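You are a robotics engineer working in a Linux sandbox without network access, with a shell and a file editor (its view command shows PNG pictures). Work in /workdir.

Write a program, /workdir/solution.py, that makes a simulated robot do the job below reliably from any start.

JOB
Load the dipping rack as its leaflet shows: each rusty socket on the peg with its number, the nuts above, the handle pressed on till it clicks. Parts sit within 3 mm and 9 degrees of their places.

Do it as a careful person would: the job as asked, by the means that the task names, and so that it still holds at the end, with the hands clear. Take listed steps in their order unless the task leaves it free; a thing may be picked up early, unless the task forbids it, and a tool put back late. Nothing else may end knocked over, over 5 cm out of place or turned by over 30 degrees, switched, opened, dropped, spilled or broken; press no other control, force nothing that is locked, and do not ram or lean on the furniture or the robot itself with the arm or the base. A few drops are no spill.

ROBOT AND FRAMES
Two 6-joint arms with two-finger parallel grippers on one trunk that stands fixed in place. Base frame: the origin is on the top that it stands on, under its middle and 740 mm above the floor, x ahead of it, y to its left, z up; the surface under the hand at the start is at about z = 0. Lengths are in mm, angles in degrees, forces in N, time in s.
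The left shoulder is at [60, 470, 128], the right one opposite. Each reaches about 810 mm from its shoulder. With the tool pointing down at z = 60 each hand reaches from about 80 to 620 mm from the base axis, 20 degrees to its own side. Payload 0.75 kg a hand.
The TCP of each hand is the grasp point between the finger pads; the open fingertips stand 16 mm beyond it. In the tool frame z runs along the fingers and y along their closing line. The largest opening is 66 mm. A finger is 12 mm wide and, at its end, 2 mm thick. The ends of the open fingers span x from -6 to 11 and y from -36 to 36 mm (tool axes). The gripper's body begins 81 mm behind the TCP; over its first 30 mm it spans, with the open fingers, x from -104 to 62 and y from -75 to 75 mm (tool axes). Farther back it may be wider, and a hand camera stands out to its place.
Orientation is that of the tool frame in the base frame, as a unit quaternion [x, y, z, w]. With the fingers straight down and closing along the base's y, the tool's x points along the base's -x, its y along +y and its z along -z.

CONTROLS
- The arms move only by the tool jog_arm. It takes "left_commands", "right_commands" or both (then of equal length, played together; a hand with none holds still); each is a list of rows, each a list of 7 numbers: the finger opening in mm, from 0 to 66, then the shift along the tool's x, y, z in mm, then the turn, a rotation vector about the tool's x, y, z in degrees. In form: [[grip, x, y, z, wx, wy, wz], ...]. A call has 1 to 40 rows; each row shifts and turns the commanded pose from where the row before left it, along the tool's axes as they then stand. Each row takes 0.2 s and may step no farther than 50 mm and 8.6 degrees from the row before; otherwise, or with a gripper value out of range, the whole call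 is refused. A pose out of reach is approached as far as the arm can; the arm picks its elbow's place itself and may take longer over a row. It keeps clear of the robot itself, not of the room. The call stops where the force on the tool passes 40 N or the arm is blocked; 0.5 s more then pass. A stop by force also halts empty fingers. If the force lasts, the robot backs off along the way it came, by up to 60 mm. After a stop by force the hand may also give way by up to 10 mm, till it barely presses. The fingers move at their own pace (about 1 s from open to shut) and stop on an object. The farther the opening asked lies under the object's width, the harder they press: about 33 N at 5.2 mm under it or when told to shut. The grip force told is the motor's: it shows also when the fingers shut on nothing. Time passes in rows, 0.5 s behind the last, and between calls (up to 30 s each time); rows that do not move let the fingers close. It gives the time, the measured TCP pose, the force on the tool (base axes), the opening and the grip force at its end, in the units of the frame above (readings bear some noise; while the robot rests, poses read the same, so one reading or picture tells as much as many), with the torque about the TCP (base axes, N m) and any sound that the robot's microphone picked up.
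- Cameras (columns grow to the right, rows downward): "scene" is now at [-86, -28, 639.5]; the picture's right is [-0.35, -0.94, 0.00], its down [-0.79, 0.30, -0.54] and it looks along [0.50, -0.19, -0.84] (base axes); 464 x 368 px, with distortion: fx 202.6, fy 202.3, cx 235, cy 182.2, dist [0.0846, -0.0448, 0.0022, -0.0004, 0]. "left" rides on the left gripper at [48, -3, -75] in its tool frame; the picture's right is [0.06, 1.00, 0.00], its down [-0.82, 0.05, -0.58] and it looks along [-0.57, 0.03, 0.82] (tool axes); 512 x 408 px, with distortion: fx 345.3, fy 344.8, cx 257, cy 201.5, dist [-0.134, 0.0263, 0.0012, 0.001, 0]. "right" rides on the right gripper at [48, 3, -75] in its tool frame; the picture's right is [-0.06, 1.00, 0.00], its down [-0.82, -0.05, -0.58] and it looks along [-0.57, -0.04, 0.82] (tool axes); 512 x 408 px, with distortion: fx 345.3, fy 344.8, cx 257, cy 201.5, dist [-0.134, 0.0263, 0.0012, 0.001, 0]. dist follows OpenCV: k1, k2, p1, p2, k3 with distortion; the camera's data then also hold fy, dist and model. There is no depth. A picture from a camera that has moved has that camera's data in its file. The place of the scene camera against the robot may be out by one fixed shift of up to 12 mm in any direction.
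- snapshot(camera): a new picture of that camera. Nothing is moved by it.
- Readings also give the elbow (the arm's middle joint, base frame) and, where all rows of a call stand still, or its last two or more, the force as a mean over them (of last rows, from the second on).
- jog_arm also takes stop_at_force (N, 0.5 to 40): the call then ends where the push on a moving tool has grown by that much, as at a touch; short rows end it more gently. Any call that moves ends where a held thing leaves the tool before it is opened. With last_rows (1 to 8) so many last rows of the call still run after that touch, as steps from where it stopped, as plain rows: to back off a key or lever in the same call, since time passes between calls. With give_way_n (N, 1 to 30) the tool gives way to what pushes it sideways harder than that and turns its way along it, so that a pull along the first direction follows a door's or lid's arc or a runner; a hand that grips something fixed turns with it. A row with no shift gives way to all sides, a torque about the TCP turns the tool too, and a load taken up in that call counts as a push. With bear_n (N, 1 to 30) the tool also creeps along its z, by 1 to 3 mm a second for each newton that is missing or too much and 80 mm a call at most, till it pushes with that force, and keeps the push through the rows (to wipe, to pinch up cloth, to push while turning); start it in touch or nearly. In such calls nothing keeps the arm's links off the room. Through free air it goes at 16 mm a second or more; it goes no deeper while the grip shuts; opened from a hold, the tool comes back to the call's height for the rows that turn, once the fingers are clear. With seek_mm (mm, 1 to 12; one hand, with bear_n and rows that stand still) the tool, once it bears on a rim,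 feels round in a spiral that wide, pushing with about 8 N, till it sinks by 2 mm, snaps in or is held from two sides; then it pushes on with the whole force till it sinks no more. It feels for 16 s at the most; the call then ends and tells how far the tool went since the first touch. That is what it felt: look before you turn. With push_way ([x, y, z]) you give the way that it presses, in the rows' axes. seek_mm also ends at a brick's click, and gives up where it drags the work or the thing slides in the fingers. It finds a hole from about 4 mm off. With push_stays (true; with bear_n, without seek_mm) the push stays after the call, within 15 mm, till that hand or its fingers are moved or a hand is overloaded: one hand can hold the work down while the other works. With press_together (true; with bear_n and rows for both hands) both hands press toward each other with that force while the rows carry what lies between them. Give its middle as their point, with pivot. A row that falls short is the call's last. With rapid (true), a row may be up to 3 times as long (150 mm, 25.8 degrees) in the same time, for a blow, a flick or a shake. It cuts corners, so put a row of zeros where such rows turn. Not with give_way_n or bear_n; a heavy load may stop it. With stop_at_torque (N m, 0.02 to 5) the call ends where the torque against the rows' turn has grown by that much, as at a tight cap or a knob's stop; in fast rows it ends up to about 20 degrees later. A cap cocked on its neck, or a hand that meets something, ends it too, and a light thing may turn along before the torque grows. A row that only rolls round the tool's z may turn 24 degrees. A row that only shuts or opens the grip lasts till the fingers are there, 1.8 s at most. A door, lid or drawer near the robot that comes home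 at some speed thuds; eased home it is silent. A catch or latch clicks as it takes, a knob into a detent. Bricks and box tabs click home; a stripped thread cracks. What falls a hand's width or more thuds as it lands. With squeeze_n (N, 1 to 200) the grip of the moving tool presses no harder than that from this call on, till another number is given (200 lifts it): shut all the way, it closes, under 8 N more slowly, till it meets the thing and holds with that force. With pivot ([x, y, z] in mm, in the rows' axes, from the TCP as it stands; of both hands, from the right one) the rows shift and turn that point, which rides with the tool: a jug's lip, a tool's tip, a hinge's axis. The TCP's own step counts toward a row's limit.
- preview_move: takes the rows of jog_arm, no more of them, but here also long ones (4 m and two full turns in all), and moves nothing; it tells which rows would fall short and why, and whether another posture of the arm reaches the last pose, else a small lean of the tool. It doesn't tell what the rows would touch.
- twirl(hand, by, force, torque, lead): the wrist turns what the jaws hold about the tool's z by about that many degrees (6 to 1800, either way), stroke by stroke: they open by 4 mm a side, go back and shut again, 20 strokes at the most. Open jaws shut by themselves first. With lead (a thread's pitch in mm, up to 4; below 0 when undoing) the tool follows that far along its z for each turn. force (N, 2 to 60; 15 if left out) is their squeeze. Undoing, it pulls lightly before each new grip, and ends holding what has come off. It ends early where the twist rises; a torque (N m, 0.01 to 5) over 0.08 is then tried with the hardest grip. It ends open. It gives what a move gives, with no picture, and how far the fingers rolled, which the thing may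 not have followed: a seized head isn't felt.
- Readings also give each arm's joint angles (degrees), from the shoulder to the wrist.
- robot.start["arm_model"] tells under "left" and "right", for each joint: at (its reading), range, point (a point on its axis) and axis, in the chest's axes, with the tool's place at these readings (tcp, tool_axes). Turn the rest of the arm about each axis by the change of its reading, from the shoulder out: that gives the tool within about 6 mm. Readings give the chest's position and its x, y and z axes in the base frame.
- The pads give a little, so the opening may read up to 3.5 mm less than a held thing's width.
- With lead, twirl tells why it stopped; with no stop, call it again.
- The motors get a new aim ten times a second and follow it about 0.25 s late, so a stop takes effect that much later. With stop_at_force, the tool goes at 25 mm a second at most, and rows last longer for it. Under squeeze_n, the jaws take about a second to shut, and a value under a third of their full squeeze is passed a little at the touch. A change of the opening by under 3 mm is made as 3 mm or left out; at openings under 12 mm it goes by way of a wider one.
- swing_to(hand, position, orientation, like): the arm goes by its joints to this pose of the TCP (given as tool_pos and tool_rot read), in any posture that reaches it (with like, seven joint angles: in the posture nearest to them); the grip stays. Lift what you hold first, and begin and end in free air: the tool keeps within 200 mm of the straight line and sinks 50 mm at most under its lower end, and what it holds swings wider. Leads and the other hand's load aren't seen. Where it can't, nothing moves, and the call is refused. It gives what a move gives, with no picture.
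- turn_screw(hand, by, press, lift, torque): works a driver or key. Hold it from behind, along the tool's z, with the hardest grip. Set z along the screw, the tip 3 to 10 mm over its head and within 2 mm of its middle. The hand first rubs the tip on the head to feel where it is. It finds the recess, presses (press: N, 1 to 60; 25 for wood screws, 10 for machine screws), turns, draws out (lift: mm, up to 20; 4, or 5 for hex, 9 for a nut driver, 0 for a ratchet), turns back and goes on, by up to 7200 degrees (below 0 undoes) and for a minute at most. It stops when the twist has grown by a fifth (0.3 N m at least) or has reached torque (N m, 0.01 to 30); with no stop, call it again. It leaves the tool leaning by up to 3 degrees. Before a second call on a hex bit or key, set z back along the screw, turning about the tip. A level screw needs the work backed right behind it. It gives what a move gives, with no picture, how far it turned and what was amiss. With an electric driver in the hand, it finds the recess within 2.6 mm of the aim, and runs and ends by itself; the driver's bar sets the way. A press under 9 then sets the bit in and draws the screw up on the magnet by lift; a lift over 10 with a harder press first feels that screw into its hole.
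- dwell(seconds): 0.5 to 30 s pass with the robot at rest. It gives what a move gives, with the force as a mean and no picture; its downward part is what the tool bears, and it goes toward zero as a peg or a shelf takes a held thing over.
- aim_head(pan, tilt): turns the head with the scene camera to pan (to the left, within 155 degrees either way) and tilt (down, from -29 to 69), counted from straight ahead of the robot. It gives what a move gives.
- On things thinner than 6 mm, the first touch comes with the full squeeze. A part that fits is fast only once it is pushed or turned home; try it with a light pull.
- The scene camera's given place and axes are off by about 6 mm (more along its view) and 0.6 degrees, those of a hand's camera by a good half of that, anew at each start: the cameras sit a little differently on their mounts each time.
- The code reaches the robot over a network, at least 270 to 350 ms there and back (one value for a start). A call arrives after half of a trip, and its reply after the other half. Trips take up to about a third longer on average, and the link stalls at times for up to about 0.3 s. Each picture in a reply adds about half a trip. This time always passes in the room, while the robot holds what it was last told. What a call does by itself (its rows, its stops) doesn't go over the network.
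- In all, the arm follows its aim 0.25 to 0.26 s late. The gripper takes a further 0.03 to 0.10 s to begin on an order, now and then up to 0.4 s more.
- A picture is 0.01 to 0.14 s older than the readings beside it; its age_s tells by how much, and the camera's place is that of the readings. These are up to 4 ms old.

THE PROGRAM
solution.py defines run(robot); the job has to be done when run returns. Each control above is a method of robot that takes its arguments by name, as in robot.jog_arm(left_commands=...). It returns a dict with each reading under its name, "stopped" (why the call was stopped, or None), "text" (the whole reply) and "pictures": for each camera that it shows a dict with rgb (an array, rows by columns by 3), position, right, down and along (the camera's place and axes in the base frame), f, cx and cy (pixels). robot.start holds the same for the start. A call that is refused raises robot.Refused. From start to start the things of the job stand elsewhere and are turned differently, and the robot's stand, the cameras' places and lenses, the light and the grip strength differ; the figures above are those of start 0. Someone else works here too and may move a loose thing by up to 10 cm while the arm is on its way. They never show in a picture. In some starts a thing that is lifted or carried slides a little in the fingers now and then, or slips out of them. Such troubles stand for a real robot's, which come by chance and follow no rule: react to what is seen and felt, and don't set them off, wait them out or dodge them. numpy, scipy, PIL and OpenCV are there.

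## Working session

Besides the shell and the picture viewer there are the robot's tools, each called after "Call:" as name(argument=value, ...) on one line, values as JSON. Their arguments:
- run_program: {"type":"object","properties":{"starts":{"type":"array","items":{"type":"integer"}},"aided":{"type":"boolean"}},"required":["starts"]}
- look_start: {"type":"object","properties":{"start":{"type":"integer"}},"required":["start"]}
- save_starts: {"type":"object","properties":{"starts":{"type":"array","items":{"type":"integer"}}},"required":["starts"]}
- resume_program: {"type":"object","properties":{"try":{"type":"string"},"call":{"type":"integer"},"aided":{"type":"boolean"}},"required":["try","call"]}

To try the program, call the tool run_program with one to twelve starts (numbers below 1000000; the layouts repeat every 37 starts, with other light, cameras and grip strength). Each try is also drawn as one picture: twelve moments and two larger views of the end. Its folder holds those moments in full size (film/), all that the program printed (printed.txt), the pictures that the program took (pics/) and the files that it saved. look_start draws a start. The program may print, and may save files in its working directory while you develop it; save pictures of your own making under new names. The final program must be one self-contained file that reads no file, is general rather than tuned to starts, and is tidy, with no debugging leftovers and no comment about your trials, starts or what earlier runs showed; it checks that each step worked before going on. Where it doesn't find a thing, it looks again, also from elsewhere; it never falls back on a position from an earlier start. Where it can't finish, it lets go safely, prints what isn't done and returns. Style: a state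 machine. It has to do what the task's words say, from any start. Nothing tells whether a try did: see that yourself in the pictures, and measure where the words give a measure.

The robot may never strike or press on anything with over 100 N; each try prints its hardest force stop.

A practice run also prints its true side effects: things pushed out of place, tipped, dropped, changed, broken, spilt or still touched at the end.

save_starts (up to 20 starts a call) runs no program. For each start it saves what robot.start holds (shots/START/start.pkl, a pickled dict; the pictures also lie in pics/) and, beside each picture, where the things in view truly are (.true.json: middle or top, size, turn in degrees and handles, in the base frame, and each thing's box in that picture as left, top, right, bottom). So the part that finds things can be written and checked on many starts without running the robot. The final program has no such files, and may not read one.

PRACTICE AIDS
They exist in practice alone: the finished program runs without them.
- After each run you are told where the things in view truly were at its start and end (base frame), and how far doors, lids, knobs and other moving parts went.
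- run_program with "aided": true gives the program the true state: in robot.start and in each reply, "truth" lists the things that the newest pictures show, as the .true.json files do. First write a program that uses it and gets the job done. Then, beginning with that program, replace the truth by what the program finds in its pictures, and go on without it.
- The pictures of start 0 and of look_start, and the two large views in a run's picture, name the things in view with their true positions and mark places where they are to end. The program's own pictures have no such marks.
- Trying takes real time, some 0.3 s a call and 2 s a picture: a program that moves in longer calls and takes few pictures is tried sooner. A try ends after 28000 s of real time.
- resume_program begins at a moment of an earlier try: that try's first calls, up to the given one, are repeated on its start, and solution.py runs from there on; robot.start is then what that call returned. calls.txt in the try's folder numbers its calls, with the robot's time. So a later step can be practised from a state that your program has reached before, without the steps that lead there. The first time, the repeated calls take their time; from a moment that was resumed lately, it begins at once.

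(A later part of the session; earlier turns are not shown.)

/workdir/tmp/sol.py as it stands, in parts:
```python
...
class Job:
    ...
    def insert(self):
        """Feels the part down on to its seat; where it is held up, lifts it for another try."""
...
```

```bash
cd /workdir; cat src/f_spot.py src/g_rack.py
```

```text
# ---------------------------------------------------------------- finding parts in a picture

TONES = {"table": (0, 0, 0), "shade": (0.02, -0.02, -0.6), "white": (-0.13, 0.22, 0.15),
         "rust": (0.26, -0.01, -1.1), "grey": (-0.15, 0.26, -0.6), "black": (-0.09, 0.18, -1.35),
         "orange": (0.52, -0.55, -0.4), "blue": (-0.59, 0.75, -0.6)}
BLOBS = {"rust": ("rust",), "grey": ("grey", "black"), "black": ("grey", "black"),
         "orange": ("orange",), "blue": ("blue",)}
ON_TABLE = (8, 8, 1, 0.2, 0.2, 15)
SIGHT = 420.0
RESTING_MATCH, HELD_MATCH, STRAY_MATCH, KNOWN_MATCH = 0.68, 0.62, 0.7, 0.55
VOXEL = 2.5
PAD = np.array([3.0, 0.0, 11.0])


def tones(view):
    """Redness, blueness and brightness of each pixel, as logarithms."""
    return np.log(cv2.GaussianBlur(view.rgb, (0, 0), 1) + 8) @ np.float32([[1, 0, 0], [-1, -1, 1], [0, 1, 0]])


def colour_names(view, tint):
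    """The name of each pixel's colour, judged against the table's tint."""
    values = tones(view)
    table = (norm(values[..., :2] - tint) < 0.08) & (view.hidden == 0)
    values -= np.float32([*tint, np.median(values[table, 2]) if table.sum() > 500 else np.log(150)])
    distances = [norm((values - np.float32(tone)) * np.float32([1, 1, 0.3])) for tone in TONES.values()]
    return np.where(view.hidden == 0, np.array(list(TONES))[np.argmin(distances, 0)], "hidden")


def blobs(names, colour):
    """The outlines of the patches of a colour."""
    mask = cv2.morphologyEx(np.isin(names, BLOBS[colour]).astype(np.uint8), cv2.MORPH_OPEN, np.ones((3, 3)))
    mask = cv2.morphologyEx(mask, cv2.MORPH_CLOSE, np.ones((5, 5)))
    hulls = [hull_of(outline[:, 0]) for outline in cv2.findContours(mask, cv2.RETR_EXTERNAL, cv2.CHAIN_APPROX_SIMPLE)[0]]
    return [hull for hull in hulls if cv2.contourArea(hull) > 120]


def resting_turns(kind):
    """The ways in which a part can rest on the table, as far as their outlines differ."""
    upright = [rz(yaw) for yaw in np.arange(0, kind.period or 1, 10)]
    if kind is DECK:
        return upright
    lying = rx(HANDLE_LEAN) if kind is HANDLE else rx(90) @ rz(30)
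    return upright + [rz(yaw) @ lying for yaw in range(0, 360 if kind is HANDLE else 180, 10)]


def rested(kind, R, middle):
    """Pose of a part that rests on the table, turned by R, under its middle."""
    return np.r_[(middle - R @ kind.middle)[:2], -(kind.points @ R[2]).min()], R


def hull_of(pixels):
    return cv2.convexHull(pixels.astype(np.float32))


def hull_centre(hull):
    moments = cv2.moments(hull)
    return np.array([moments["m10"], moments["m01"]]) / max(moments["m00"], 1e-6)


def overlap(view, kind, R, blob):
    """How well the part, turned by R and put where the blob is, covers it; and that pose."""
    height = kind.middle @ R[2] - (kind.points @ R[2]).min()
    middle = target = view.on_plane(hull_centre(blob), height)[0]
    for _ in range(2):
        pose = rested(kind, R, middle)
        hull = hull_of(view.project(apply(pose, kind.points)))
        middle = middle + target - view.on_plane(hull_centre(hull), height)[0]
    shared = cv2.intersectConvexConvex(hull, blob)[0]
    return shared / (cv2.contourArea(hull) + cv2.contourArea(blob) - shared), pose


def fit_part(views, kind, pose, frame, spread, reaches):
    """Fits a part to the edges round a first guess, by shifting and turning a frame that it rides in."""
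    within = compose(invert(frame), pose)
    fit = fit_edges(views, lambda eye: kind.edges(apply(invert(within), eye)).moved(within),
                    GREY, frame, spread, reaches)
    return Fit(compose(fit.pose, within), fit.match, fit.seen)


def fit_resting(view, kind, pose, reaches=(4, 3, 2, 2)):
    """Fits a part that keeps its height and its lean."""
    return fit_part([view], kind, pose, (pose[0] * [1, 1, 0], np.eye(3)), ON_TABLE, reaches)


def best_of(fits):
    return max(fits, key=lambda fit: fit.match)


def spot_deck(view, blob):
    top = match_holes(view, view.on_plane(hull_centre(blob), DECK_TOP)[0], 40)
    if top is None:
        return []
    return [(DECK, fit_resting(view, DECK, (top[0] * [1, 1, 0], rz(heading(top[1]))), (6, 4, 3, 2, 2)))]


def spot_small(view, colour, blob):
    guesses = []
    for kind in (k for k in KINDS if k.colour == colour):
        turns = resting_turns(kind)
        if overlap(view, kind, turns[0], blob)[0] < 0.25:
            continue
        covers = [overlap(view, kind, R, blob) for R in turns]
        for upright in (True, False):
            cover, pose = max((c for c in covers if (lean(c[1][1]) < 45) == upright), key=lambda c: c[0])
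            guesses.append((cover, kind, pose))
    best = max([cover for cover, _, _ in guesses], default=0)
    fits = []
    for cover, kind, pose in guesses:
        if cover > max(0.62, best - 0.14):
            for flip, twist in product((0, 180), (0, 15, 30, 45)) if kind.number else [(0, 0)]:
                turned = rested(kind, pose[1] @ rx(flip) @ rz(twist), apply(pose, kind.middle))
                fits.append((kind, fit_resting(view, kind, turned)))
    return fits


def stands_free(names, blob):
    """Whether a blob is wholly in view and has table round much of it."""
    inside = cv2.fillConvexPoly(np.zeros(names.shape, np.uint8), blob.astype(np.int32), 1)
    border = cv2.dilate(inside, np.ones((5, 5))) > 0
    around = names[(cv2.dilate(inside, np.ones((15, 15))) > 0) & ~border]
    return "hidden" not in names[border] and np.isin(around, ("table", "shade")).mean() > 0.3


def spot(view, names):
    """The parts that a picture shows resting on the table, as pairs of kind and fit."""
    found = []
    for colour in BLOBS:
        for blob in blobs(names, colour):
            if colour != "blue" and not stands_free(names, blob):
                continue
            place = view.on_plane(hull_centre(blob), 10)[0]
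            distance = (place - view.pose[0]) @ view.pose[1][:, 2]
            if not 30 < distance < SIGHT:
                continue
            fits = spot_deck(view, blob) if colour == "blue" else spot_small(view, colour, blob)
            found += [(kind, fit) for kind, fit in fits if fit.seen > (0.45 if kind is DECK else 0.8)]
    found.sort(key=lambda item: -item[1].match)
    kept = []
    for kind, fit in found:
        middle = apply(fit.pose, kind.middle)
        if fit.match > RESTING_MATCH and all(norm((middle - apply(f.pose, k.middle))[:2]) > 17 for k, f in kept):
            kept.append((kind, fit))
    return kept


def turned_like(kind, pose, former):
    """Of the poses that look alike, the one that is turned most nearly like the former."""
    twist = heading(pose[1].T @ former[1])
    return pose[0], pose[1] @ rz(twist - (wrap(twist, kind.period) if kind.period else 0))


def table_tint(view, centre):
    """Redness and blueness of the table round the base."""
    pixels = view.project(centre * [1, 1, 0] + polar(BASE_RADIUS + 25, np.arange(0, 360, 3.0)))
    return np.median(sample(tones(view), pixels)[view.shows(pixels), :2], 0)


def by_label(view, kind, pose):
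    """A socket's pose turned to its square drive, which has a flat under each of its two labels."""
    if not kind.number:
        return pose
    facing = bearing(apply(invert(pose), view.pose[0]))
    angles = facing + np.arange(-66, 67, 2.0)
    wall = np.stack([polar(kind.width / 2, angles, z) for z in np.linspace(0.25, 0.75, 14) * kind.height])
    blue = sample(view.rgb, view.project(apply(pose, wall)))[..., 2]
    white = (blue > 1.7 * np.median(blue) + 30).mean(0)
    corners = np.array([30.0, 90.0, 150.0])
    marks = [white[abs(wrap(angles - corner, 180)) < 24].sum() for corner in corners]
    label = corners[np.argmax(marks if max(marks) > 0.7 else abs(wrap(corners - facing, 180)))]
    return pose[0], pose[1] @ rz(label - 90)


def fit_held(view, kind, hold):
    """Fits a part between the fingers; hold is its last known pose in the tool's frame."""
    def fit_from(guess, spread, reaches):
        fit = fit_part([view], kind, compose(view.tool, guess), compose(view.tool, pads), spread, reaches)
        return Fit(compose(invert(view.tool), fit.pose), fit.match, fit.seen)

    pads = (PAD, np.eye(3))
    if kind is not DECK:
        view.uncover()
    best = fit_from(hold, (2, 2, 1.5, 1, 2, 4), (8, 5, 3, 2, 2))
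    if best.match < HELD_MATCH + 0.1:
        guesses = [compose((PAD + [across, 0, along], ry(pivot)), compose(invert(pads), hold))
                   for pivot in range(-48, 49, 12) for along in (-5, 0, 5, 10) for across in (-4, 0, 4)]
        rough = sorted((fit_from(g, (3, 2, 3, 1, 8, 6), (10, 5)) for g in guesses), key=lambda f: -f.match)
        other = best_of(fit_from(f.pose, (3, 2, 3, 1, 8, 6), (8, 5, 3, 2, 2)) for f in rough[:6])
        best = other if other.match > best.match + 0.05 else best
    return best


def filled_poses(views, tint, kind, place, pillars):
    """Poses round a place in which a part stays within its colour's patches in all views, and covers them."""
    def covered(view, found, points):
        hull = hull_of(view.project(points))
        return max([cv2.intersectConvexConvex(hull, blob)[0] / cv2.contourArea(blob) for blob in found], default=0)

    half = round((45 + kind.radius) / VOXEL)
    grid = place * [1, 1, 0] + VOXEL * np.moveaxis(np.mgrid[-half:half + 1, -half:half + 1, -2:58], 0, -1)
    patches = [blobs(colour_names(view, tint), kind.colour) for view in views]
    votes = 0
    for view, found in zip(views, patches):
        marks = np.full(view.hidden.shape, -1, np.float32)
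        for blob in found:
            cv2.fillConvexPoly(marks, blob.astype(np.int32), 1)
        votes = votes + sample(marks * (view.hidden == 0), view.project(grid)) / len(views)
    for x, y, radius, top in [*pillars, (0, 0, np.inf, 0)]:
        votes[(norm(grid[..., :2] - (x, y)) < radius - 3) & (grid[..., 2] < top - 1)] = -1
    dense = uniform_filter(votes, round(0.7 * kind.width / VOXEL), mode="constant")
    centres = np.unravel_index(dense.argmax(), dense.shape) + np.mgrid[-3:4, -3:4, -3:4].reshape(3, -1).T
    cloud = (kind.points - kind.middle)[::len(kind.points) // 48 or 1]
    cloud = np.r_[0.9 * cloud, 0.5 * cloud] / VOXEL
    scored = []
    for R in Rotation.random(500, random_state=0).as_matrix():
        R = R @ rx(180) if kind.reversible and R[2, 2] < 0 else R
        cells = centres[:, None] + np.round(cloud @ R.T).astype(int)
        fills = votes.take(np.ravel_multi_index(cells.T, votes.shape, mode="clip")).mean(0)
        pose = (grid[0, 0, 0] + VOXEL * centres[fills > fills.max() - 0.02].mean(0) - R @ kind.middle, R)
        cover = np.mean([covered(view, found, apply(pose, kind.points)) for view, found in zip(views, patches)])
        if fills.max() > 0.1:
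            scored.append((fills.max() + cover, pose))
    return [pose for _, pose in sorted(scored, key=lambda item: -item[0])[:16]]


def fit_stray(views, tint, kind, place, pillars):
    """Fits a part that may lie in any way, on or against other things, to several views of a place."""
    if kind is DECK:
        tops = [match_holes(view, place * [1, 1, 0] + UP * z, 50) for view in views for z in (10, 55, 100)]
        guesses = [compose(top, (-DECK_TOP * UP, np.eye(3))) for top in tops if top]
    else:
        guesses = filled_poses(views, tint, kind, place, pillars)
    fits = [fit_part(views, kind, pose, (apply(pose, kind.middle), pose[1]), (4, 4, 4, 12, 12, 20), (8, 6, 4, 3, 2, 2))
            for pose in guesses]
    return best_of([Fit(None, 0, 0), *(fit for fit in fits if fit.seen > 0.3)])


# ---------------------------------------------------------------- the rack

POST_HEX, POST_TOP = 82.0, 95.0
BASE = prism(2 * BASE_RADIUS, -BASE_TOP, 0)
POST = [prism(14, 0, POST_HEX, 12), prism(8, POST_HEX, POST_TOP, 12)]
PEGS = [prism(9, 0, 10, 4) @ rz(-angle) + polar(PEG_CIRCLE, angle) for angle in PEG_ANGLES]
CALIBRATION_SPREAD = np.array([3, 3, 3, 0.3, 0.3, 0.3, 1, 0.5, 0.7, 3, 3, 3])


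def find_base(picture):
    """The place of the brightest disc of the base's size that a scene picture shows in the work area."""
    view = View(picture, told_pose(picture))
    grid = np.stack(np.meshgrid(np.arange(0, 580, 3.0), np.arange(-480, 250, 3.0), BASE_TOP), -1)[:, :, 0]
    radius = 3 * norm(np.mgrid[-35:36, -35:36].T)
    disc, around = radius < BASE_RADIUS - 2, (radius > BASE_RADIUS) & (radius < BASE_RADIUS + 25)
    contrast = cv2.filter2D(sample(view.rgb, view.project(grid))[..., 2], -1, disc / disc.sum() - around / around.sum())
    inner = np.s_[35:-35, 35:-35]
    return grid[inner].reshape(-1, 3)[contrast[inner].argmax()]


def cut_off(pieces, z):
    """What stands higher than z of some pieces."""
    return [np.c_[points[:, :2], np.maximum(points[:, 2], z)] for points in pieces if points[:, 2].max() > z + 1]


class Rack:
    """Where the rack stands and what is on it, and the calibration of both arms against its base.

    The rack's frame lies in the middle of the base's top. Once the deck is on, it turns with the deck.
    """

    def __init__(self, arms, centre):
        self.arms = arms
        self.pose = (centre, np.eye(3))
        self.sightings = []
        self.rings = np.zeros((6, 6))
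        self.load = []
        self.twist = 0.0

    def numbers(self):
        """The socket number at each peg."""
        return [list(RINGS)[j] for j in linear_sum_assignment(self.rings, maximize=True)[1]]

    def loaded_pieces(self):
        return [piece for part in self.load for piece in part.pieces()]

    def pieces(self):
        return [apply(self.pose, piece) for piece in [BASE, *POST, *PEGS, *self.loaded_pieces()]]

    def sight(self, arm, view):
        """Adds a picture of the empty base to the calibration; tells whether it showed the base."""
        pose = match_holes(view, self.pose[0], 45)
        if pose is None:
            return False
        pose = (pose[0], pose[1] @ rz(-60 * round((heading(pose[1]) - heading(self.pose[1])) / 60)))
        fit = fit_edges([view], lambda eye: base_edges(), GREY, pose, [30] * 3 + [10] * 3, (4, 3, 2))
        if fit.match < 0.5 or fit.seen < 0.45:
            return False
        self.rings += ring_strengths(view, fit.pose)
        edges = base_edges(self.numbers())
        fit = fit_edges([view], lambda eye: edges, GREY, fit.pose, [30] * 3 + [10] * 3, (2, 2))
        self.sightings.append((arm, view.q, compose(invert(view.pose), fit.pose)))
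        self.calibrate()
        return True

    def calibrate(self):
        """Fits the base's pose and the arms' errors to all sightings; returns the share that disagree."""
        def misses(x):
            values = dict(zip(self.arms, x[4:].reshape(2, 12)))
            poses = [compose(arm.camera(q, values[arm]), seen) for arm, q, seen in self.sightings]
            return np.array([np.r_[(p - x[:3]) / 0.3, np.degrees(cv2.Rodrigues(R @ rz(-x[3]))[0][:, 0]) / 0.1]
                             for p, R in poses])

        x = np.r_[self.pose[0], heading(self.pose[1]), np.ravel([arm.calibration for arm in self.arms])]
        weights = np.ones((len(self.sightings), 1))
        for _ in range(3):
            x = minimise(lambda v: np.r_[(misses(v) * weights).ravel(), (v[2] - BASE_TOP) / 0.2,
                                         (v[4:].reshape(2, 12) / CALIBRATION_SPREAD).ravel()], x, 1)
            weights = (1 + (misses(x) ** 2).sum(1, keepdims=True) / 20) ** -0.5
        self.pose = (x[:3], rz(x[3]))
        for arm, values in zip(self.arms, x[4:].reshape(2, 12)):
            arm.calibration = values
        return (weights < 0.4).mean()

    def plate(self):
        """The topmost plate: its height in the rack's frame, and its edges."""
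        if all(part.kind is not DECK for part in self.load):
            return 0.0, base_edges(self.numbers())
        z = TUBE.height + DECK_TOP
        return z, Edges.join([circle(hole + UP * z, 3.05, 2, 12) for hole in HOLES]
                             + [circle(UP * z, DECK_RADIUS, 2, 120)])

    def measure(self, view, guess, z, edges, spread):
        """Fits the rack to the edges of its plate at height z, where nothing hides them.

        The deck tips on the post under an uneven load, so the pose is levelled about the deck's hub.
        """
        level, hub = (np.r_[guess[0][:2], BASE_TOP], rz(heading(guess[1]))), UP * (z + 8)
        view = copy(view)
        view.hide([apply(level, points) for points in cut_off(POST + self.loaded_pieces(), z)], 7)
        lowered = edges.moved((-hub, np.eye(3)))
        fit = fit_edges([view], lambda eye: lowered, GREY, (level[0] + hub, level[1]), spread, (9, 6, 4, 2, 2))
        return Fit((fit.pose[0] - hub, rz(heading(fit.pose[1]))), fit.match, fit.seen)

    def follow(self, view):
        """Updates the rack's pose from a picture of its topmost plate; tells whether it was found."""
        z, edges = self.plate()
        spread = (6, 6, 1, *[1.0 if z else 0.2] * 2, 4)
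        fit = self.measure(view, self.pose, z, edges, spread)
        top = None if fit.match > 0.6 and fit.seen > 0.12 else match_holes(view, self.pose[0] + UP * z, 110)
        if top:
            yaws = sorted(heading(top[1]) + 60 * np.arange(6), key=lambda yaw: abs(wrap(yaw - heading(self.pose[1]))))
            fit = best_of(self.measure(view, (top[0], rz(yaw)), z, edges, spread) for yaw in yaws[:1 if z else 6])
        if fit.match < 0.6 or fit.seen < 0.12:
            return False
        self.pose = fit.pose
        return True

    def gauge_twist(self, view):
        """Measures how far the deck is turned against the base, whose holes a slanting view shows."""
        holes = Edges.join([circle(hole, 3.05, 1, 12) for hole in HOLES])
        spread = (0.3, 0.3, 0.3, 0.1, 0.1, 4)
        fit = best_of(self.measure(view, (self.pose[0], self.pose[1] @ rz(yaw)), 0, holes, spread) for yaw in (-4, 0, 4))
        if fit.match < 0.55 or fit.seen < 0.08:
            return False
        self.twist = wrap(heading(self.pose[1]) - heading(fit.pose[1]))
        return True

    def shows_seated(self, view, part, match):
        """Whether a picture shows a part at its pose in the rack's frame, with at least this match."""
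        pose = compose(self.pose, part.pose)
        above = cut_off(POST, part.pose[0][2] + part.kind.height)
        nearer = [p for q in self.load for p in q.pieces() if q.pose[0][2] >= part.pose[0][2]
                  and norm(apply(self.pose, q.middle()) - view.pose[0]) < norm(pose[0] - view.pose[0])
                  and norm(q.pose[0] - part.pose[0]) > 20]
        view = copy(view)
        view.hide([apply(self.pose, points) for points in above + nearer])
        fit = fit_edges([view], part.kind.edges, GREY, pose, (1, 1, 2, 2, 2, 6), (5, 4, 3, 2, 2))
        shift, R = compose(invert(pose), fit.pose)
        square = part.kind is not NUT or abs(heading(R)) < 7
        return fit.match > match and fit.seen > 0.3 and abs(shift[2]) < 3.5 and lean(R) < 8 and square
```

```bash
cd /workdir; cat src/h_bench.py src/i_plan.py
```

```text
# ---------------------------------------------------------------- what stands on the table

CELL = 10.0
CELLS = np.stack(np.meshgrid(np.arange(-100, 800, CELL), np.arange(-800, 700, CELL), 0.0, indexing="ij"), -1)[:, :, 0]
OWN_PILLARS = np.r_[np.c_[OWN_AXES, [30, 70, 70], [700, 300, 300]], np.c_[OWN_AXES, [50, 100, 100], [80, 25, 25]]]
WORK_EDGES = (-500.0, 310.0)
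NEAREST_WALL = -625.0
HEAP_SLOPE = 1.7
WIDE = 60.0


def block(xs, ys, zs):
    axes = [np.linspace(low, high, int((high - low) / 25) + 2) for low, high in (xs, ys, zs)]
    return np.stack(np.meshgrid(*axes), -1).reshape(-1, 3)


HAND_BODY = np.concatenate([block((-30, 30), (-75, 75), (-111, -81)), block((30, 65), (-22, 22), (-110, -64)),
                            block((-104, -30), (-30, 30), (-135, -99)), block((-40, 40), (-40, 40), (-230, -111))])


@lru_cache(maxsize=None)
def hand_points(gap):
    """Points over the fingers at this opening, and over the gripper's body, in the tool's frame."""
    fingers = [(2.5 + u * min(5 + 0.37 * s, 30), side * (gap / 2 + v * min(2 + 0.38 * s, 30)), FINGERTIP - s)
               for s in range(0, 97, 6) for u in np.linspace(-1, 1, 5) for v in (0, 1) for side in (1, -1)]
    return np.r_[fingers, HAND_BODY]


def pillar(points):
    """The upright cylinder round some points: x, y, radius and top. Wide plates count as lower than they are."""
    centre = (points.min(0) + points.max(0))[:2] / 2
    radius = norm(points[:, :2] - centre).max()
    return *centre, radius, points[:, 2].max() - (8 if radius > WIDE else 0)


class Bench:
    """The loose parts, the rack with what is on it, and a map of where the table is bare."""

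    def __init__(self, rack):
        self.rack = rack
        self.parts = []
        self.bare = np.zeros(CELLS.shape[:2], bool)
        self.covered = np.zeros(CELLS.shape[:2], bool)
        self.heaps = np.zeros(CELLS.shape[:2])
        self.wall = NEAREST_WALL
        self.tried = []

    def note(self, view, tint):
        """Takes in a hand camera's picture; returns the loose parts that it shows."""
        view = copy(view)
        view.hide(self.rack.pieces(), 9)
        names = colour_names(view, tint)
        shown = [self.enter(view, kind, fit) for kind, fit in spot(view, names)]
        pixels = view.project(CELLS)
        depth = (CELLS - view.pose[0]) @ view.pose[1][:, 2]
        seen = view.shows(pixels) & (depth > 30) & (depth < SIGHT)
        plain = np.isin(names, ("table", "shade")).astype(np.float32)
        self.parts = [part for part in self.parts if part in shown or not self.is_gone(part, view, plain)]
        table = sample(plain, pixels) > 0.5
        self.bare |= seen & table
        self.covered |= seen & ~table
        for x, y, radius, _ in self.pillars(self.parts):
            self.bare |= norm(CELLS[..., :2] - (x, y)) < radius + CELL
        self.map_heaps()
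        return shown

    def map_heaps(self):
        """Guesses the height of what covers the table; the leaflet leans back from a long, straight foot."""
        inward = CELL * cv2.distanceTransform((~self.bare).astype(np.uint8), cv2.DIST_L2, 3)
        foot = (self.covered & ~self.bare & (CELLS[..., 0] > 400)).astype(np.uint8)
        foot = cv2.erode(cv2.morphologyEx(foot, cv2.MORPH_CLOSE, np.ones((1, 7))), np.ones((1, 25)))
        behind = CELL * np.maximum.accumulate(cv2.dilate(foot, np.ones((1, 29)))).cumsum(0)
        self.heaps = HEAP_SLOPE * np.maximum((inward - 2 * CELL) * self.covered, np.minimum(behind - CELL, 160))
        self.wall = min(NEAREST_WALL, CELLS[0, (self.bare.sum(0) > 15).argmax(), 1] + 2 * CELL)

    def masked(self, view, parts):
        """A copy of the view in which these parts and all that stands on the rack's plates are hidden."""
        pieces = [points for points in self.pieces(parts) if pillar(points)[2] < WIDE]
        z = self.rack.plate()[0]
        beside, over, plate = copy(view), copy(view), copy(view)
        beside.hide(pieces)
        over.hide(cut_off(pieces, BASE_TOP + z))
        plate.hide([apply(self.rack.pose, ring(2 * DECK_RADIUS, z))], 1)
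        beside.hidden = np.where(plate.hidden, over.hidden, beside.hidden)
        return beside

    def unexplained(self, view, tint, kind, parts):
        """Places where a picture has a patch of a part's colour and size that is none of these parts."""
        view = self.masked(view, parts)
        for blob in blobs(colour_names(view, tint), kind.colour):
            place = view.on_plane(hull_centre(blob), 20)[0]
            if norm((place - self.rack.pose[0])[:2]) < BASE_RADIUS:
                place = view.on_plane(hull_centre(blob), 20 + self.rack.plate()[0])[0]
            distance = norm(place - view.pose[0])
            radius = np.sqrt(cv2.contourArea(blob) / np.pi) * distance / view.focal[0]
            if distance < SIGHT and place[1] < WORK_EDGES[1] and 0.4 < radius / kind.radius < 3:
                yield place

    def confirm(self, part, view):
        """Measures a part anew, as far as a picture shows it; tells whether it may still be there."""
        view = self.masked(view, self.others(part))
        fit = best_of(fit_resting(view, part.kind, (part.pose[0] + shift, part.pose[1]), (8, 5, 3, 2, 2))
                      for shift in polar(np.array([0, 3, 3, 3, 3]), 90.0 * np.arange(5)))
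        if fit.seen > 0.4 and fit.match > KNOWN_MATCH:
            part.pose = fit.pose
        return fit.seen <= 0.4 or fit.match > KNOWN_MATCH

    @staticmethod
    def is_gone(part, view, plain):
        """Whether a picture shows bare table where the part was."""
        points = apply(part.pose, 0.7 * part.kind.points + 0.3 * part.kind.middle)
        depth = (points - view.pose[0]) @ view.pose[1][:, 2]
        return 30 < depth.min() and depth.max() < SIGHT and sample(plain, view.project(points)).mean() > 0.8

    def enter(self, view, kind, fit):
        new = Part(kind, fit.pose)
        new.distance = norm(new.middle() - view.pose[0])
        for part in self.parts:
            if norm((part.middle() - new.middle())[:2]) < 17:
                if new.distance < max(part.distance, 230):
                    part.kind, part.pose, part.distance = kind, new.pose, new.distance
                return part
        self.parts.append(new)
        return new

    def pieces(self, parts):
        return self.rack.pieces() + [piece for part in parts for piece in part.pieces()]

    def others(self, part):
        return [other for other in self.parts if other is not part]

    def pillars(self, parts):
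        return np.array([pillar(points) for points in self.pieces(parts)])

    def obstacles(self, without=None):
        """A function that tells how far some points stay from each obstacle."""
        pillars, heaps = np.r_[self.pillars(self.others(without)), OWN_PILLARS], self.heaps

        def room(points):
            apart = norm(pillars[:, :2] - points[:, :2].mean(0)) - pillars[:, 2]
            near = pillars[apart < 220]
            apart[apart < 220] = np.maximum(norm(points[:, None, :2] - near[:, :2]) - near[:, 2],
                                            points[:, 2:] - near[:, 3]).min(0)
            cell = np.clip(np.round((points - CELLS[0, 0])[:, :2] / CELL).astype(int), 0, np.subtract(heaps.shape, 1))
            under = heaps[cell[:, 0], cell[:, 1]]
            above = np.where(under > 0, (points[:, 2] - under) / 2, np.inf)
            return np.r_[apart, above.min(), points[:, 1].min() - self.wall]

        return room

    def free_spots(self, radius, without=None):
        """Places on the table with nothing within the radius."""
        free = cv2.distanceTransform(self.bare.astype(np.uint8), cv2.DIST_L2, 3) * CELL > radius
        free &= (CELLS[..., 1] > WORK_EDGES[0]) & (CELLS[..., 1] < WORK_EDGES[1] - radius)
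        spots = CELLS[::2, ::2][free[::2, ::2]]
        pillars = self.pillars(self.others(without))
        return spots[(norm(spots[:, None, :2] - pillars[:, :2]) - pillars[:, 2]).min(1) > radius]


# ---------------------------------------------------------------- planning

LIFT = 50.0
PLAY = 16.0
SEAT_PLAY = 6.0
SWEET_RADIUS = 420.0


@dataclass
class Slot:
    """A part's place on the rack, with the heights above it where it meets its close fit and where it is free."""
    kind: Kind
    pose: tuple
    rim: float
    free: float


def leaflet(numbers):
    """The places in the leaflet's order, in the rack's frame."""
    def on_peg(angle, z):
        return polar(PEG_CIRCLE, angle, z), rz(angle)

    def on_post(kind, z, yaw=0):
        return Slot(kind, (UP * z, rz(yaw)), (POST_TOP if kind is HANDLE else POST_HEX) - z, POST_TOP - z)

    peg_of = dict(zip(numbers, PEG_ANGLES))
    deck = TUBE.height
    return [on_post(TUBE, 0),
            *(Slot(kind, on_peg(peg_of[kind.number], 0), 10, 10) for kind in SOCKETS),
            on_post(DECK, deck),
            *(Slot(NUT, on_peg(angle, deck + DECK_TOP), 16, 16) for angle in PEG_ANGLES),
            on_post(COLLAR, deck + DECK.height),
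            on_post(HANDLE, POST_HEX, peg_of[12])]


@dataclass
class Grasp:
    """An arm's grip: the part's pose in the tool's frame, its width there and the lean to put it down with."""
    arm: Arm
    hold: tuple
    width: float
    lean: float = 0.0

    def tool(self, pose):
        return compose(pose, invert(self.hold))

    def gap(self, play):
        return round(min(self.width + play, OPEN))

    def holds(self):
        return self.arm.gap > self.width - 7.5

    def allowed(self, pose):
        tool = self.tool(pose)
        return self.arm.allows([raised(backed_off(tool), LIFT), backed_off(tool), tool], self.gap(PLAY))

    def by_ends(self):
        return abs(self.hold[1][1, 2]) > 0.5


def facing(R):
    """The way the hand's camera faces."""
    return bearing(R[:, 1]) - 90


def tilt(R):
    return 180 - lean(R)


def too_low(tool):
    return apply(tool, HAND_BODY)[:, 2].min() < 10


def backed_off(pose):
    """Where the hand waits, and looks, before it takes hold."""
    return pose[0] + LIFT * (UP - pose[1][:, 2] * [1, 1, 0]), pose[1]


class Planner:
    """Chooses grips and places for the table as it stands now."""

    def __init__(self, bench, part):
        self.bench, self.part, self.kind = bench, part, part.kind
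        self.room = bench.obstacles(part)

    def cost(self, grasp, tool, above):
        """How awkward a tool pose is, with the poses above it that lead there; infinite where it can't be had."""
        margin = min(grasp.arm.margin(pose) for pose in (tool, *above))
        if margin < 0 or too_low(tool):
            return np.inf
        room = self.room(apply(tool, hand_points(grasp.gap(SEAT_PLAY))))
        if room.min() < 1:
            return np.inf
        tried = sum(norm(p - tool[0]) < 12 and norm(turn_vector(R.T @ tool[1])) < 20 for p, R in self.bench.tried)
        return (np.maximum(16 - room, 0) ** 2).sum() / 20 + max(18 - margin, 0) ** 2 / 25 + 10 * tried

    def open_above(self, tool):
        return self.room(apply(backed_off(tool), hand_points(OPEN))).min() > 3

    def grips(self, pose):
        """Ways to close on the part: the point between the pads, the camera's yaw and the width."""
        kind, R = self.kind, pose[1]
        if kind is HANDLE and lean(R) > 45 and abs(R[2, 0]) < 0.4:
            width, height = HANDLE_BAR
            return [(apply(pose, UP * height), bearing(R[:, 0]) + yaw, width) for yaw in (90, 270)]
        point = apply(pose, UP * (kind.grip_height if lean(R) < 45 or kind is HANDLE else kind.height / 2))
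        if abs(R[2, 2]) > 0.97:
            yaws = bearing(R[:, 0]) + np.arange(0, 360, 180 if kind is HANDLE else 15)
        else:
            yaws = bearing(R[:, 2]) + np.arange(0, 360, 90 if abs(R[2, 2]) < 0.35 and kind is not HANDLE else 180)
        if len(kind.pieces) > 1:
            return [(point, yaw, kind.width) for yaw in yaws]
        return [(point, yaw, np.ptp(kind.points @ R.T @ polar(1, yaw + 90))) for yaw in yaws]

    def grasps(self, arms, pose, pitches):
        """The grasps that the arms can make, as pairs of cost and grasp, the best first."""
        found = []
        floor = apply(pose, self.kind.points)[:, 2].min()
        for arm, (point, yaw, width), pitch in product(arms, self.grips(pose), pitches):
            R = hand_turn(yaw, pitch)
            tool = (point - R @ PAD, R)
            tool = raised(tool, max(0, floor + 2 - apply(tool, hand_points(30))[:20, 2].min()))
            grasp = Grasp(arm, compose(invert(tool), pose), width)
            cost = self.cost(grasp, tool, [backed_off(tool)])
            cost += abs(pitch) / 4 + (wrap(yaw - bearing(pose[0] - arm.shoulder)) / 60) ** 2
            cost += 10 * (self.kind is NUT and width > NUT.width + 1)
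            found.append((cost, grasp, tool))
        for cost, grasp, tool in sorted(found, key=lambda item: item[0])[:60]:
            if cost < np.inf and self.open_above(tool) and (pose is not self.part.pose or grasp.allowed(pose)):
                yield cost, grasp

    def seat(self, grasp, slot):
        """The best of the slot's equal poses for this grasp, in the rack's frame, after its cost."""
        rack, options = self.bench.rack, []
        for twist in range(0, 360, 90 if self.kind.number else self.kind.period or 20):
            seat = (slot.pose[0], slot.pose[1] @ rz(twist - (rack.twist if self.kind is HANDLE else 0)))
            tool = grasp.tool(compose(rack.pose, seat))
            inward = rack.pose[0] - (tool[0] if norm(seat[0][:2]) > 1 else grasp.arm.shoulder)
            cost = self.cost(grasp, tool, [raised(tool, slot.free + 30)])
            options.append((cost + (wrap(facing(tool[1]) - bearing(inward)) / 35) ** 2, seat))
        return min(options, key=lambda option: option[0])

    def play(self, grasp, tool):
        """The widest opening beyond the part's width that leaves as much room outside the fingers as inside."""
        for play in range(round(PLAY), round(SEAT_PLAY), -2):
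            fingers = apply(tool, hand_points(grasp.gap(play))[:-len(HAND_BODY)])
            if self.room(fingers[fingers[:, 2] > fingers[:, 2].min() + 3]).min() > play / 2:
                return play
        return SEAT_PLAY

    def direct(self, arm, pose, slot):
        """The best grasp with which the arm can take the part straight to its slot, if any."""
        best = (60, None)
        for cost, grasp in self.grasps([arm], pose, (0, 12, -12)) if lean(pose[1]) < 45 else []:
            if cost >= best[0]:
                break
            if grasp.width < self.kind.width + 1:
                best = min(best, (cost + self.seat(grasp, slot)[0], grasp), key=lambda item: item[0])
        return best[1]

    def rests(self, grasp, near, goal):
        """Poses in which the held part can be put down with the grasp's lean, handy for the goal arm first."""
        axis = grasp.hold[1][:, 2]
        inner = np.degrees(np.arctan2(axis[0], -axis[2]))
        pitch = 0 if grasp.by_ends() else min((wrap(side * grasp.lean - inner) for side in (1, -1)), key=abs)
        pitch -= np.sign(pitch) * np.clip(abs(pitch) - 45, 0, 9)
        if abs(pitch) > 58 or too_low(grasp.tool(rested(self.kind, hand_turn(0, pitch) @ grasp.hold[1], near))):
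            return
        spots = self.bench.free_spots(self.kind.radius + 28, self.part)
        reach = norm((spots - grasp.arm.shoulder)[:, :2])
        order = abs(norm((spots - goal.shoulder)[:, :2]) - SWEET_RADIUS) + norm((spots - near)[:, :2]) / 3
        order += 2 * np.maximum(reach - 540, 0) + 2 * np.maximum(OWN_SPACE - norm(spots[:, None, :2] - OWN_AXES), 0).max(1)
        for place in spots[np.argsort(order)][:60]:
            options = []
            for yaw in range(0, 360, 15):
                pose = rested(self.kind, hand_turn(yaw, pitch) @ grasp.hold[1], place)
                tool = grasp.tool(pose)
                cost = self.cost(grasp, tool, (raised(tool, LIFT), backed_off(tool)))
                options.append((cost + (wrap(yaw - bearing(place - grasp.arm.shoulder)) / 90) ** 2, pose))
            options.sort(key=lambda option: option[0])
            yield from (pose for cost, pose in options if cost < 20 and self.open_above(grasp.tool(pose)))

    def righting(self, arm, pose, goal):
        """A grasp that turns a part a quarter of the way round towards standing, if any."""
        for cost, grasp in self.grasps([arm], pose, (-40, 42)):
            grasp.lean = 0 if lean(pose[1]) < 135 else 90
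            if cost < 30 and not grasp.by_ends() and any(self.rests(grasp, pose[0], goal)):
                return grasp
        return None

    def handy_rests(self, grasp, near, goal, slot):
        """Resting poses from which the goal arm can go on with the part."""
        for pose in islice(self.rests(grasp, near, goal), 60):
            if self.direct(goal, pose, slot) if grasp.lean < 45 else self.righting(goal, pose, goal):
                yield pose

    def relay(self, arms, pose, goal, slot):
        """A grasp that brings the part, standing or lying as it is, to where the goal arm can go on."""
        for _, grasp in islice(self.grasps(arms, pose, (0, 12, -12, 24, -24, 35, -35, 45, -45)), 20):
            leans = (0, HANDLE_LEAN if self.kind is HANDLE else 90, 180)
            grasp.lean = min(leans, key=lambda angle: abs(angle - lean(pose[1])))
            if any(self.handy_rests(grasp, pose[0], goal, slot)):
                return grasp
        return None


def route(arm, goal, body, room):
    """Joint vectors that take the hand and its load up, over to the goal and down, as low as is safe."""
    def lifted(pose, height, forward):
        up = max(0, height - apply(pose, body)[:, 2].min())
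        position = pose[0] + [np.clip(260 - pose[0][0], 0, forward), 0, up]
        outward = polar(10, bearing(position - arm.shoulder))
        poses = ((position + n * outward, pose[1]) for n in sorted(range(-25, 15), key=abs))
        return next((arm.joints(pose) for pose in poses if arm.margin(pose) >= 0), None)

    def clearance(a, b):
        swept = (apply(arm.tool(q), body) for q in [a, *arm.between(a, b, 15)])
        return min(min((room(points) + cramped).min(), points[:, 2].min()) for points in swept)

    start, best = arm.tool(), (-np.inf, None)
    cramped = np.maximum(6 - room(apply(start, body)), 0)
    for height, forward in product((55, 80, 110, 140, 180, 230), (0, 70, 160)):
        corners = [arm.q, lifted(start, height, 0), lifted(start, height, forward),
                   lifted(goal, height, forward), lifted(goal, height, 0), arm.joints(goal)]
        if any(q is None for q in corners):
            continue
        legs = [clearance(a, b) for a, b in zip(corners, corners[1:])]
        clear = min(legs.pop(2), 4 * min(legs) + 12)
        best = max(best, (clear, corners), key=lambda item: item[0])
        if clear > 22:
            break
    if best[0] < 3:
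        raise Trouble(f"the {arm.side} arm has no clear way")
    corners = best[1]
    return [q for a, b in zip(corners, corners[1:]) if abs(b - a).max() > 0.01 for q in (b, b)][:-1]
```

```bash
cd /workdir; cat tmp/trace_.py | head -90; for d in runs/028_* runs/026_* runs/025_*; do echo $d $(grep -c "insert.*handle" $d/out.txt); done | tr '\n' ' '
```

```text
"""dev tracing: wraps sol's functions to log; used by the wrapper and by replay"""
from dev import *
import sol, time, traceback
from sol import *
T0=time.time()
class Cap(BaseException): pass
class Rec2:
    def __init__(s,robot): s.__dict__.update(robot=robot,log=[],start=robot.start,Refused=robot.Refused)
    def __getattr__(s,n):
        def f(**kw):
            if len(s.log)>G.get('cap',2600) or time.time()-T0>G.get('wall',3000): raise Cap(f'CAP at {len(s.log)} calls, {time.time()-T0:.0f} s')
            try: r=getattr(s.robot,n)(**kw)
            except s.robot.Refused as e:
                s.log.append((n,kw,str(e))); raise
            c=dict(r)
            if 'pictures' in c: c['pictures']={k:{a:b for a,b in v.items() if a!='rgb'} for k,v in c['pictures'].items()}
            s.log.append((n,kw,c)); return r
        return f
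G={'on':True,'stop':None}
def N(): return len(G['robot'].log)+(G['resume'][1] if G.get('resume') else 0)
def P(*a):
    if G['on']: print(f'[{N()}]',*a)
def wrap_(owner,name,after):
    f=getattr(owner,name)
    def g(*a,**k):
        r=f(*a,**k); after(r,*a,**k); return r
    g.__name__=name; setattr(owner,name,g)
def ps(p): return f"{p[0].round(1)} lean {lean(p[1]):.1f} hd {heading(p[1]):.1f}"
STATES='locate calibrate survey choose search inspect plan plan_shift pick set_down carry insert press release verify align find_rack recover give_up finish'.split()
class Pk(pickle.Pickler):
    def persistent_id(s,o):
        if isinstance(o,Kind): return o.name
        if o is G['robot']: return 'robot'
class Up(pickle.Unpickler):
    def persistent_load(s,n): return G['robot'] if n=='robot' else {k.name:k for k in KINDS}[n]
def dump(job):
    d=G.get('dumpdir')
    if d: os.makedirs(d+'/st',exist_ok=True); Pk(open(f'{d}/st/{N()}.pkl','wb')).dump({k:v for k,v in vars(job).items() if k!='purpose'})
def load(run,call):
    job=Job.__new__(Job); job.purpose=None
    vars(job).update(Up(open(glob.glob(f'/workdir/runs/{run}*')[0]+f'/st/{call}.pkl','rb')).load())
    if G.get('fix'): G['fix'](job)
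    return job
def resumed(run,call):
    job=load(run,call); job.locate=getattr(job,G.get('first','choose')); job.run()
def inject():
    """practice only: opens the fingers in mid-move; G['drops'] = slot -> rows after the grip"""
    orig=Arm.send
    def send(a,aims):
        job=G.get('job'); k=None
        if 'redrops' in G: k=G['redrops'].get(str(N()))
        elif job and job.holding and job.grasp.arm is a and a.grip==0 and G.get('drops',{}).get(len(job.rack.load)) is not None:
            n=len(job.rack.load); k=G['drops'][n]
            if k>=min(len(aims),38): G['drops'][n]-=min(len(aims),38); k=None
            else: G['drops'][n]=None
        if k is None: return orig(a,aims)
        G.setdefault('done',{})[N()]=k
        if 'redrops' not in G: json.dump(G['done'],open('drops.json','w'))
        batch=list(aims[:k+2]); batch+=[batch[-1]]*(k+3-len(batch)); rows=a.rows(batch,0)
        for r in list(rows.values())[0][k:]: r[0]=float(job.grasp.gap(14))
        a.read(a.robot.jog_arm(**rows)); a.aim=np.array(batch[-1]); h=a.reply.get('heard'); a.read(a.robot.jog_arm(**a.rows([a.aim]*2,0)))
        P('  DROP',job.part.kind.name,'at',apply(compose(a.tool(),job.grasp.hold),job.part.kind.middle).round(0),'rack',job.rack.pose[0].round(0),h)
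        raise Stopped('injected drop')
    Arm.send=send
def install():
    inject()
    for s in STATES:
        if not hasattr(Job,s): continue
        def mk(s,f):
            def g(job):
                G['job']=job
                if s=='choose' and not job.holding: dump(job)
                if s not in('choose',): P('==',s,job.part.kind.name if job.part else '', 't',max(a.reply['clock'] for a in job.arms),'cpu %.0f'%time.process_time())
                r=f(job)
                if s=='calibrate': P('  rack',ps(job.rack.pose),job.rack.numbers(),len(job.rack.sightings),[a.calibration[6:].round(1) for a in job.arms])
                if s=='survey': P('  parts',len(job.bench.parts),sorted(p.kind.name for p in job.bench.parts))
                if s=='insert': P('  ->',r.__name__,job.right.miss(job.tool_over_seat(0))[:3].round(1),job.misses[-1:])
                if s=='inspect': P('  at',ps(job.part.pose))
                if s in('plan','plan_shift') and job.grasp:
                    t=job.grasp.tool(job.part.pose); P('  ',job.purpose.__name__,job.grasp.arm.side,'facing %.0f tilt %.0f lean %.0f width %.1f'%(facing(t[1]),tilt(t[1]),job.grasp.lean,job.grasp.width))
                if G['stop'] and G['stop'](job,s): return None
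                return r
            g.__name__=s; return g
        setattr(Job,s,mk(s,getattr(Job,s)))
    wrap_(sol,'fit_held',lambda r,v,k,h:P('  held m %.2f'%r.match,'d',(apply(r.pose,k.middle)-apply(h,k.middle)).round(1),'turn',turn_vector(r.pose[1]@h[1].T).round(1)))
    wrap_(Rack,'measure',lambda r,s,v,g,*x:P('  rack m %.2f s %.2f'%(r.match,r.seen),'d',(r.pose[0]-s.pose[0]).round(1),'%.1f'%wrap(heading(r.pose[1])-heading(s.pose[1]))))
    wrap_(Arm,'creep',lambda r,a,g,*x:(not r or G.get('v')) and P('  creep',r,'miss',a.miss(g)[:3].round(1),'F %.1f/%.1f'%(a.force[2],a.drag)))
    wrap_(Arm,'centre',lambda r,a,g,*x:P('  centre miss',a.miss(g).round(1)))
    wrap_(Arm,'push',lambda r,a,*x:P('  push z %.1f'%(a.tool()[0][2]),a.tool()[0][:2],a.force))
    wrap_(Rack,'gauge_twist',lambda r,s,v:P('  twist',r,'%.1f'%s.twist))
runs/028_start15 1 runs/028_start43 0 runs/028_start47 1 runs/028_start48 1 runs/028_start49 3 runs/028_start50 1 runs/028_start51 3 runs/028_start52 7 runs/028_start53 4 runs/028_start54 4 runs/028_start55 1 runs/028_start56 6 runs/026_start37 0 runs/026_start38 1 runs/026_start41 5 runs/026_start42 0 runs/026_start43 0 runs/026_start44 5 runs/026_start45 1 runs/026_start46 3 runs/026_start52 0 runs/026_start64 0 runs/025_start25 5 runs/025_start26 1 runs/025_start27 0 runs/025_start28 1 runs/025_start29 1 runs/025_start30 4 runs/025_start31 3 runs/025_start32 1 runs/025_start33 3 runs/025_start34 2 runs/025_start35 1 runs/025_start36 3 
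```

```bash
cd /workdir; for s in 52 56 53; do echo == $s; awk '/== pick handle/{b=""} {b=b"\n"$0} END{print b}' runs/028_start$s/out.txt | grep -E "held|rack m|creep|->|centre|Setback" | cut -c1-130 | sed 's/  */ /g' | head -44; done
```

```text
== 52
[1003] creep False miss [-0. -0.2 2. ] F 8.6/1.8
[1007] held m 0.87 d [ 1.3 0.4 -2. ] turn [-0.4 1.2 -0.2]
[1010] held m 0.88 d [ 0.3 0. -0.2] turn [-0. 0.3 -0. ]
[1010] rack m 0.95 s 0.32 d [0. 0. 0.1] 0.0
[1013] centre miss [-0.2 -0.2 -1. 0. 0.1 0.2]
[1015] creep False miss [ 0.6 -0.9 2.9] F 12.9/1.8
[1016] -> carry [ 2.1 0.5 26.3] [array([ 0.58, -0.89, 0. ])]
[1018] held m 0.86 d [ 0. 0. -0.] turn [-0.1 0. 0. ]
[1018] rack m 0.95 s 0.36 d [-0.4 -0.1 -0.1] -0.0
[1021] centre miss [ 0. -0.2 -1.7 -0.1 0.1 -0.1]
[1024] creep False miss [ 0.3 -1.3 3.1] F 8.8/1.8
[1025] -> carry [ 0.3 -0.1 26.8] [array([ 0.03, -0.79, 0. ])]
[1027] held m 0.85 d [-0.1 -0. 0. ] turn [ 0. 0. -0.]
[1027] rack m 0.96 s 0.33 d [0.2 0.3 0.1] 0.0
[1030] centre miss [-0.3 -0.1 -1. 0.1 0.4 -0.2]
[1033] creep False miss [ 0.4 -0.1 4.2] F 7.4/1.8
[1034] -> carry [-0.7 1.4 26.6] [array([0.43, 0.55, 0. ])]
[1036] held m 0.87 d [0. 0. 0.] turn [-0. 0. 0.]
[1036] rack m 0.94 s 0.35 d [-0. -0.2 0. ] 0.0
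[1042] centre miss [-0.6 0.5 -2.5 -0.3 0. 0.2]
[1043] creep False miss [0.6 1.2 4.1] F 8.0/1.8
[1044] -> carry [-0.4 1.4 26.7] [array([-0.41, 1.78, 0. ])]
[1046] held m 0.87 d [ 0. 0. -0.1] turn [-0. 0.1 0. ]
[1046] rack m 0.95 s 0.36 d [-0. -0. 0.2] -0.0
[1049] centre miss [-0.4 0.2 -0.6 -0.1 -0.1 0.1]
[1051] creep False miss [ 0.5 -0. 4. ] F 6.8/1.8
[1052] -> carry [-0.6 0.4 24.3] [array([-0.68, -0. , 0. ])]
[1054] held m 0.87 d [-0. -0. -0.] turn [ 0.1 0.1 -0. ]
[1054] rack m 0.94 s 0.35 d [ 0.3 0.1 -0.5] -0.0
[1057] centre miss [ 0.4 -0.2 -0.8 0.2 0.1 -0.4]
[1060] creep False miss [-0.8 -0.9 3.3] F 12.3/1.8
[1061] -> carry [ 0.3 -1.3 26.5] [array([ 0.37, -0.9 , 0. ])]
[1063] held m 0.88 d [-0. -0. 0.] turn [ 0. -0. -0.]
[1063] rack m 0.95 s 0.37 d [ 0. -0. 0.3] 0.0
[1066] centre miss [ 0.5 0.1 -0.8 -0.1 -0. -0.2]
[1071] creep False miss [ 0.8 -1.4 3.9] F 8.7/1.8
[1075] -> release [ 0.1 -0.7 2.3] [array([ 0.37, -0.9 , 0. ])]
[1079] rack m 0.95 s 0.49 d [-0.2 -0.1 -0.2] 0.0
[1083] centre miss [-0.3 -0.5 1. -0. 0.2 0. ]
[1085] creep False miss [-0. -0.1 4.9] F 9.8/1.4
== 56
[1119] centre miss [-0.2 0.7 0.4 0.1 0. 0.3]
[1123] held m 0.84 d [ 0.3 -0.5 -1.6] turn [-0. 1.3 -0.3]
[1126] held m 0.83 d [ 0.4 -0. -0.6] turn [ 0.2 0.8 -0. ]
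[1126] rack m 0.92 s 0.40 d [0.4 0.3 0.1] 0.0
[1129] centre miss [ 0.5 0.1 0.9 -0.3 0.1 -0.2]
[1132] creep False miss [ 0. -0.7 3.5] F 6.2/1.6
[1133] -> carry [-0.6 -0.2 21.5] [array([ 0.01, -0.7 , 0. ])]
[1135] held m 0.84 d [-0. -0. -0.] turn [ 0. 0.1 -0. ]
[1135] rack m 0.93 s 0.40 d [ 0. -0.2 0.1] -0.0
[1138] centre miss [-0. -0.6 -0.3 -0.1 0.1 0.2]
[1141] creep False miss [0.4 0.2 4.5] F 7.0/1.6
[1142] -> carry [-0.8 1.6 24.5] [array([0.45, 0.76, 0. ])]
[1144] held m 0.85 d [-0. -0. 0.] turn [-0. 0. -0.]
[1144] rack m 0.94 s 0.40 d [ 0.1 0. -0.1] 0.0
[1149] centre miss [ 0.1 -0.2 0.1 0. -0. 0.2]
[1151] creep False miss [ 0.4 -0.3 4.2] F 7.7/1.6
[1152] -> carry [-0.4 0.3 25.9] [array([-0.07, -0.01, 0. ])]
[1154] held m 0.86 d [ 0. -0. -0.] turn [0. 0.1 0. ]
[1154] rack m 0.93 s 0.40 d [-0.1 0.3 0.2] -0.0
[1159] centre miss [ 0.3 -0.2 -0.6 0.2 -0. -0.1]
[1162] creep False miss [-0.1 0.1 4.6] F 11.3/1.6
[1163] -> carry [-1. 1.2 25. ] [array([-1.11, 0.7 , 0. ])]
[1165] held m 0.87 d [-0. 0. 0.] turn [-0. 0.1 0. ]
[1165] rack m 0.93 s 0.40 d [ 0.1 -0. -0.2] -0.0
[1169] centre miss [ 0.1 0.2 -0.8 0.1 -0.2 -0.1]
[1172] creep False miss [0.6 0.8 4.4] F 14.0/1.6
[1173] -> carry [ 1.7 0.1 25.7] [array([1.61, 0.16, 0. ])]
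[1175] held m 0.85 d [ 0. -0. -0.] turn [0. 0.1 0. ]
[1175] rack m 0.94 s 0.40 d [ 0. -0.1 -0.1] 0.0
[1180] centre miss [ 0.1 0.2 -0.2 -0. -0.1 0.1]
[1187] creep False miss [ 1.3 -0.5 4.4] F 11.1/1.6
[1194] -> release [ 0.1 -1.1 2.6] [array([1.61, 0.16, 0. ])]
[1198] rack m 0.92 s 0.61 d [-0.3 0.4 0.1] 0.0
[1201] centre miss [ 0.6 -0. 1.4 -0.2 0.1 0.1]
[1205] creep False miss [ 0.3 -0.3 4.1] F 9.6/2.3
== 53
[1046] centre miss [-0.2 -0.1 0.7 -0.1 -0.1 -0.1]
[1050] held m 0.82 d [ 0.9 0.3 -2.1] turn [ 0.2 0.8 -0.2]
[1053] held m 0.85 d [ 0.4 0. -0.5] turn [-0.3 1. -0. ]
[1053] rack m 0.94 s 0.40 d [-0.2 -0.2 -0.1] 0.0
[1059] centre miss [ 0.6 -0.8 -1.8 -0.1 -0.1 0. ]
[1061] creep False miss [0.8 0.2 3.9] F 9.0/1.9
[1062] -> carry [-0. 0.6 25. ] [array([0.85, 0.16, 0. ])]
[1064] held m 0.85 d [ 0. 0. -0.1] turn [-0.1 0.2 -0. ]
[1064] rack m 0.93 s 0.39 d [-0. 0. 0.1] 0.0
[1067] centre miss [-0.2 0.2 0. 0.1 0. -0.1]
[1069] creep False miss [-0. 0.5 4.5] F 12.2/1.9
[1070] -> carry [ 0.5 -0.1 23.1] [array([-0.63, 0.48, 0. ])]
[1072] held m 0.85 d [-0. -0. 0.] turn [ 0. 0.2 -0. ]
[1072] rack m 0.92 s 0.39 d [-0. -0.1 0.4] -0.0
[1078] centre miss [-0.8 -0.2 -1.3 -0.1 -0.2 0.2]
[1080] creep False miss [0.3 1. 4. ] F 11.3/1.9
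[1081] -> carry [ 0.9 0.1 24.7] [array([0.29, 0.44, 0. ])]
[1083] held m 0.86 d [-0. 0. -0.] turn [-0.1 0.2 0. ]
[1083] rack m 0.94 s 0.39 d [ 0. 0. -0.1] 0.0
[1088] centre miss [ 0.2 -0.2 -2.3 -0.1 0.2 -0.1]
[1093] creep False miss [0.5 0.3 4.3] F 8.6/1.9
[1099] -> release [ 0. -1. 0.9] [array([0.29, 0.44, 0. ])]
[1103] rack m 0.94 s 0.56 d [ 0.1 -0.1 -0.2] -0.0
```

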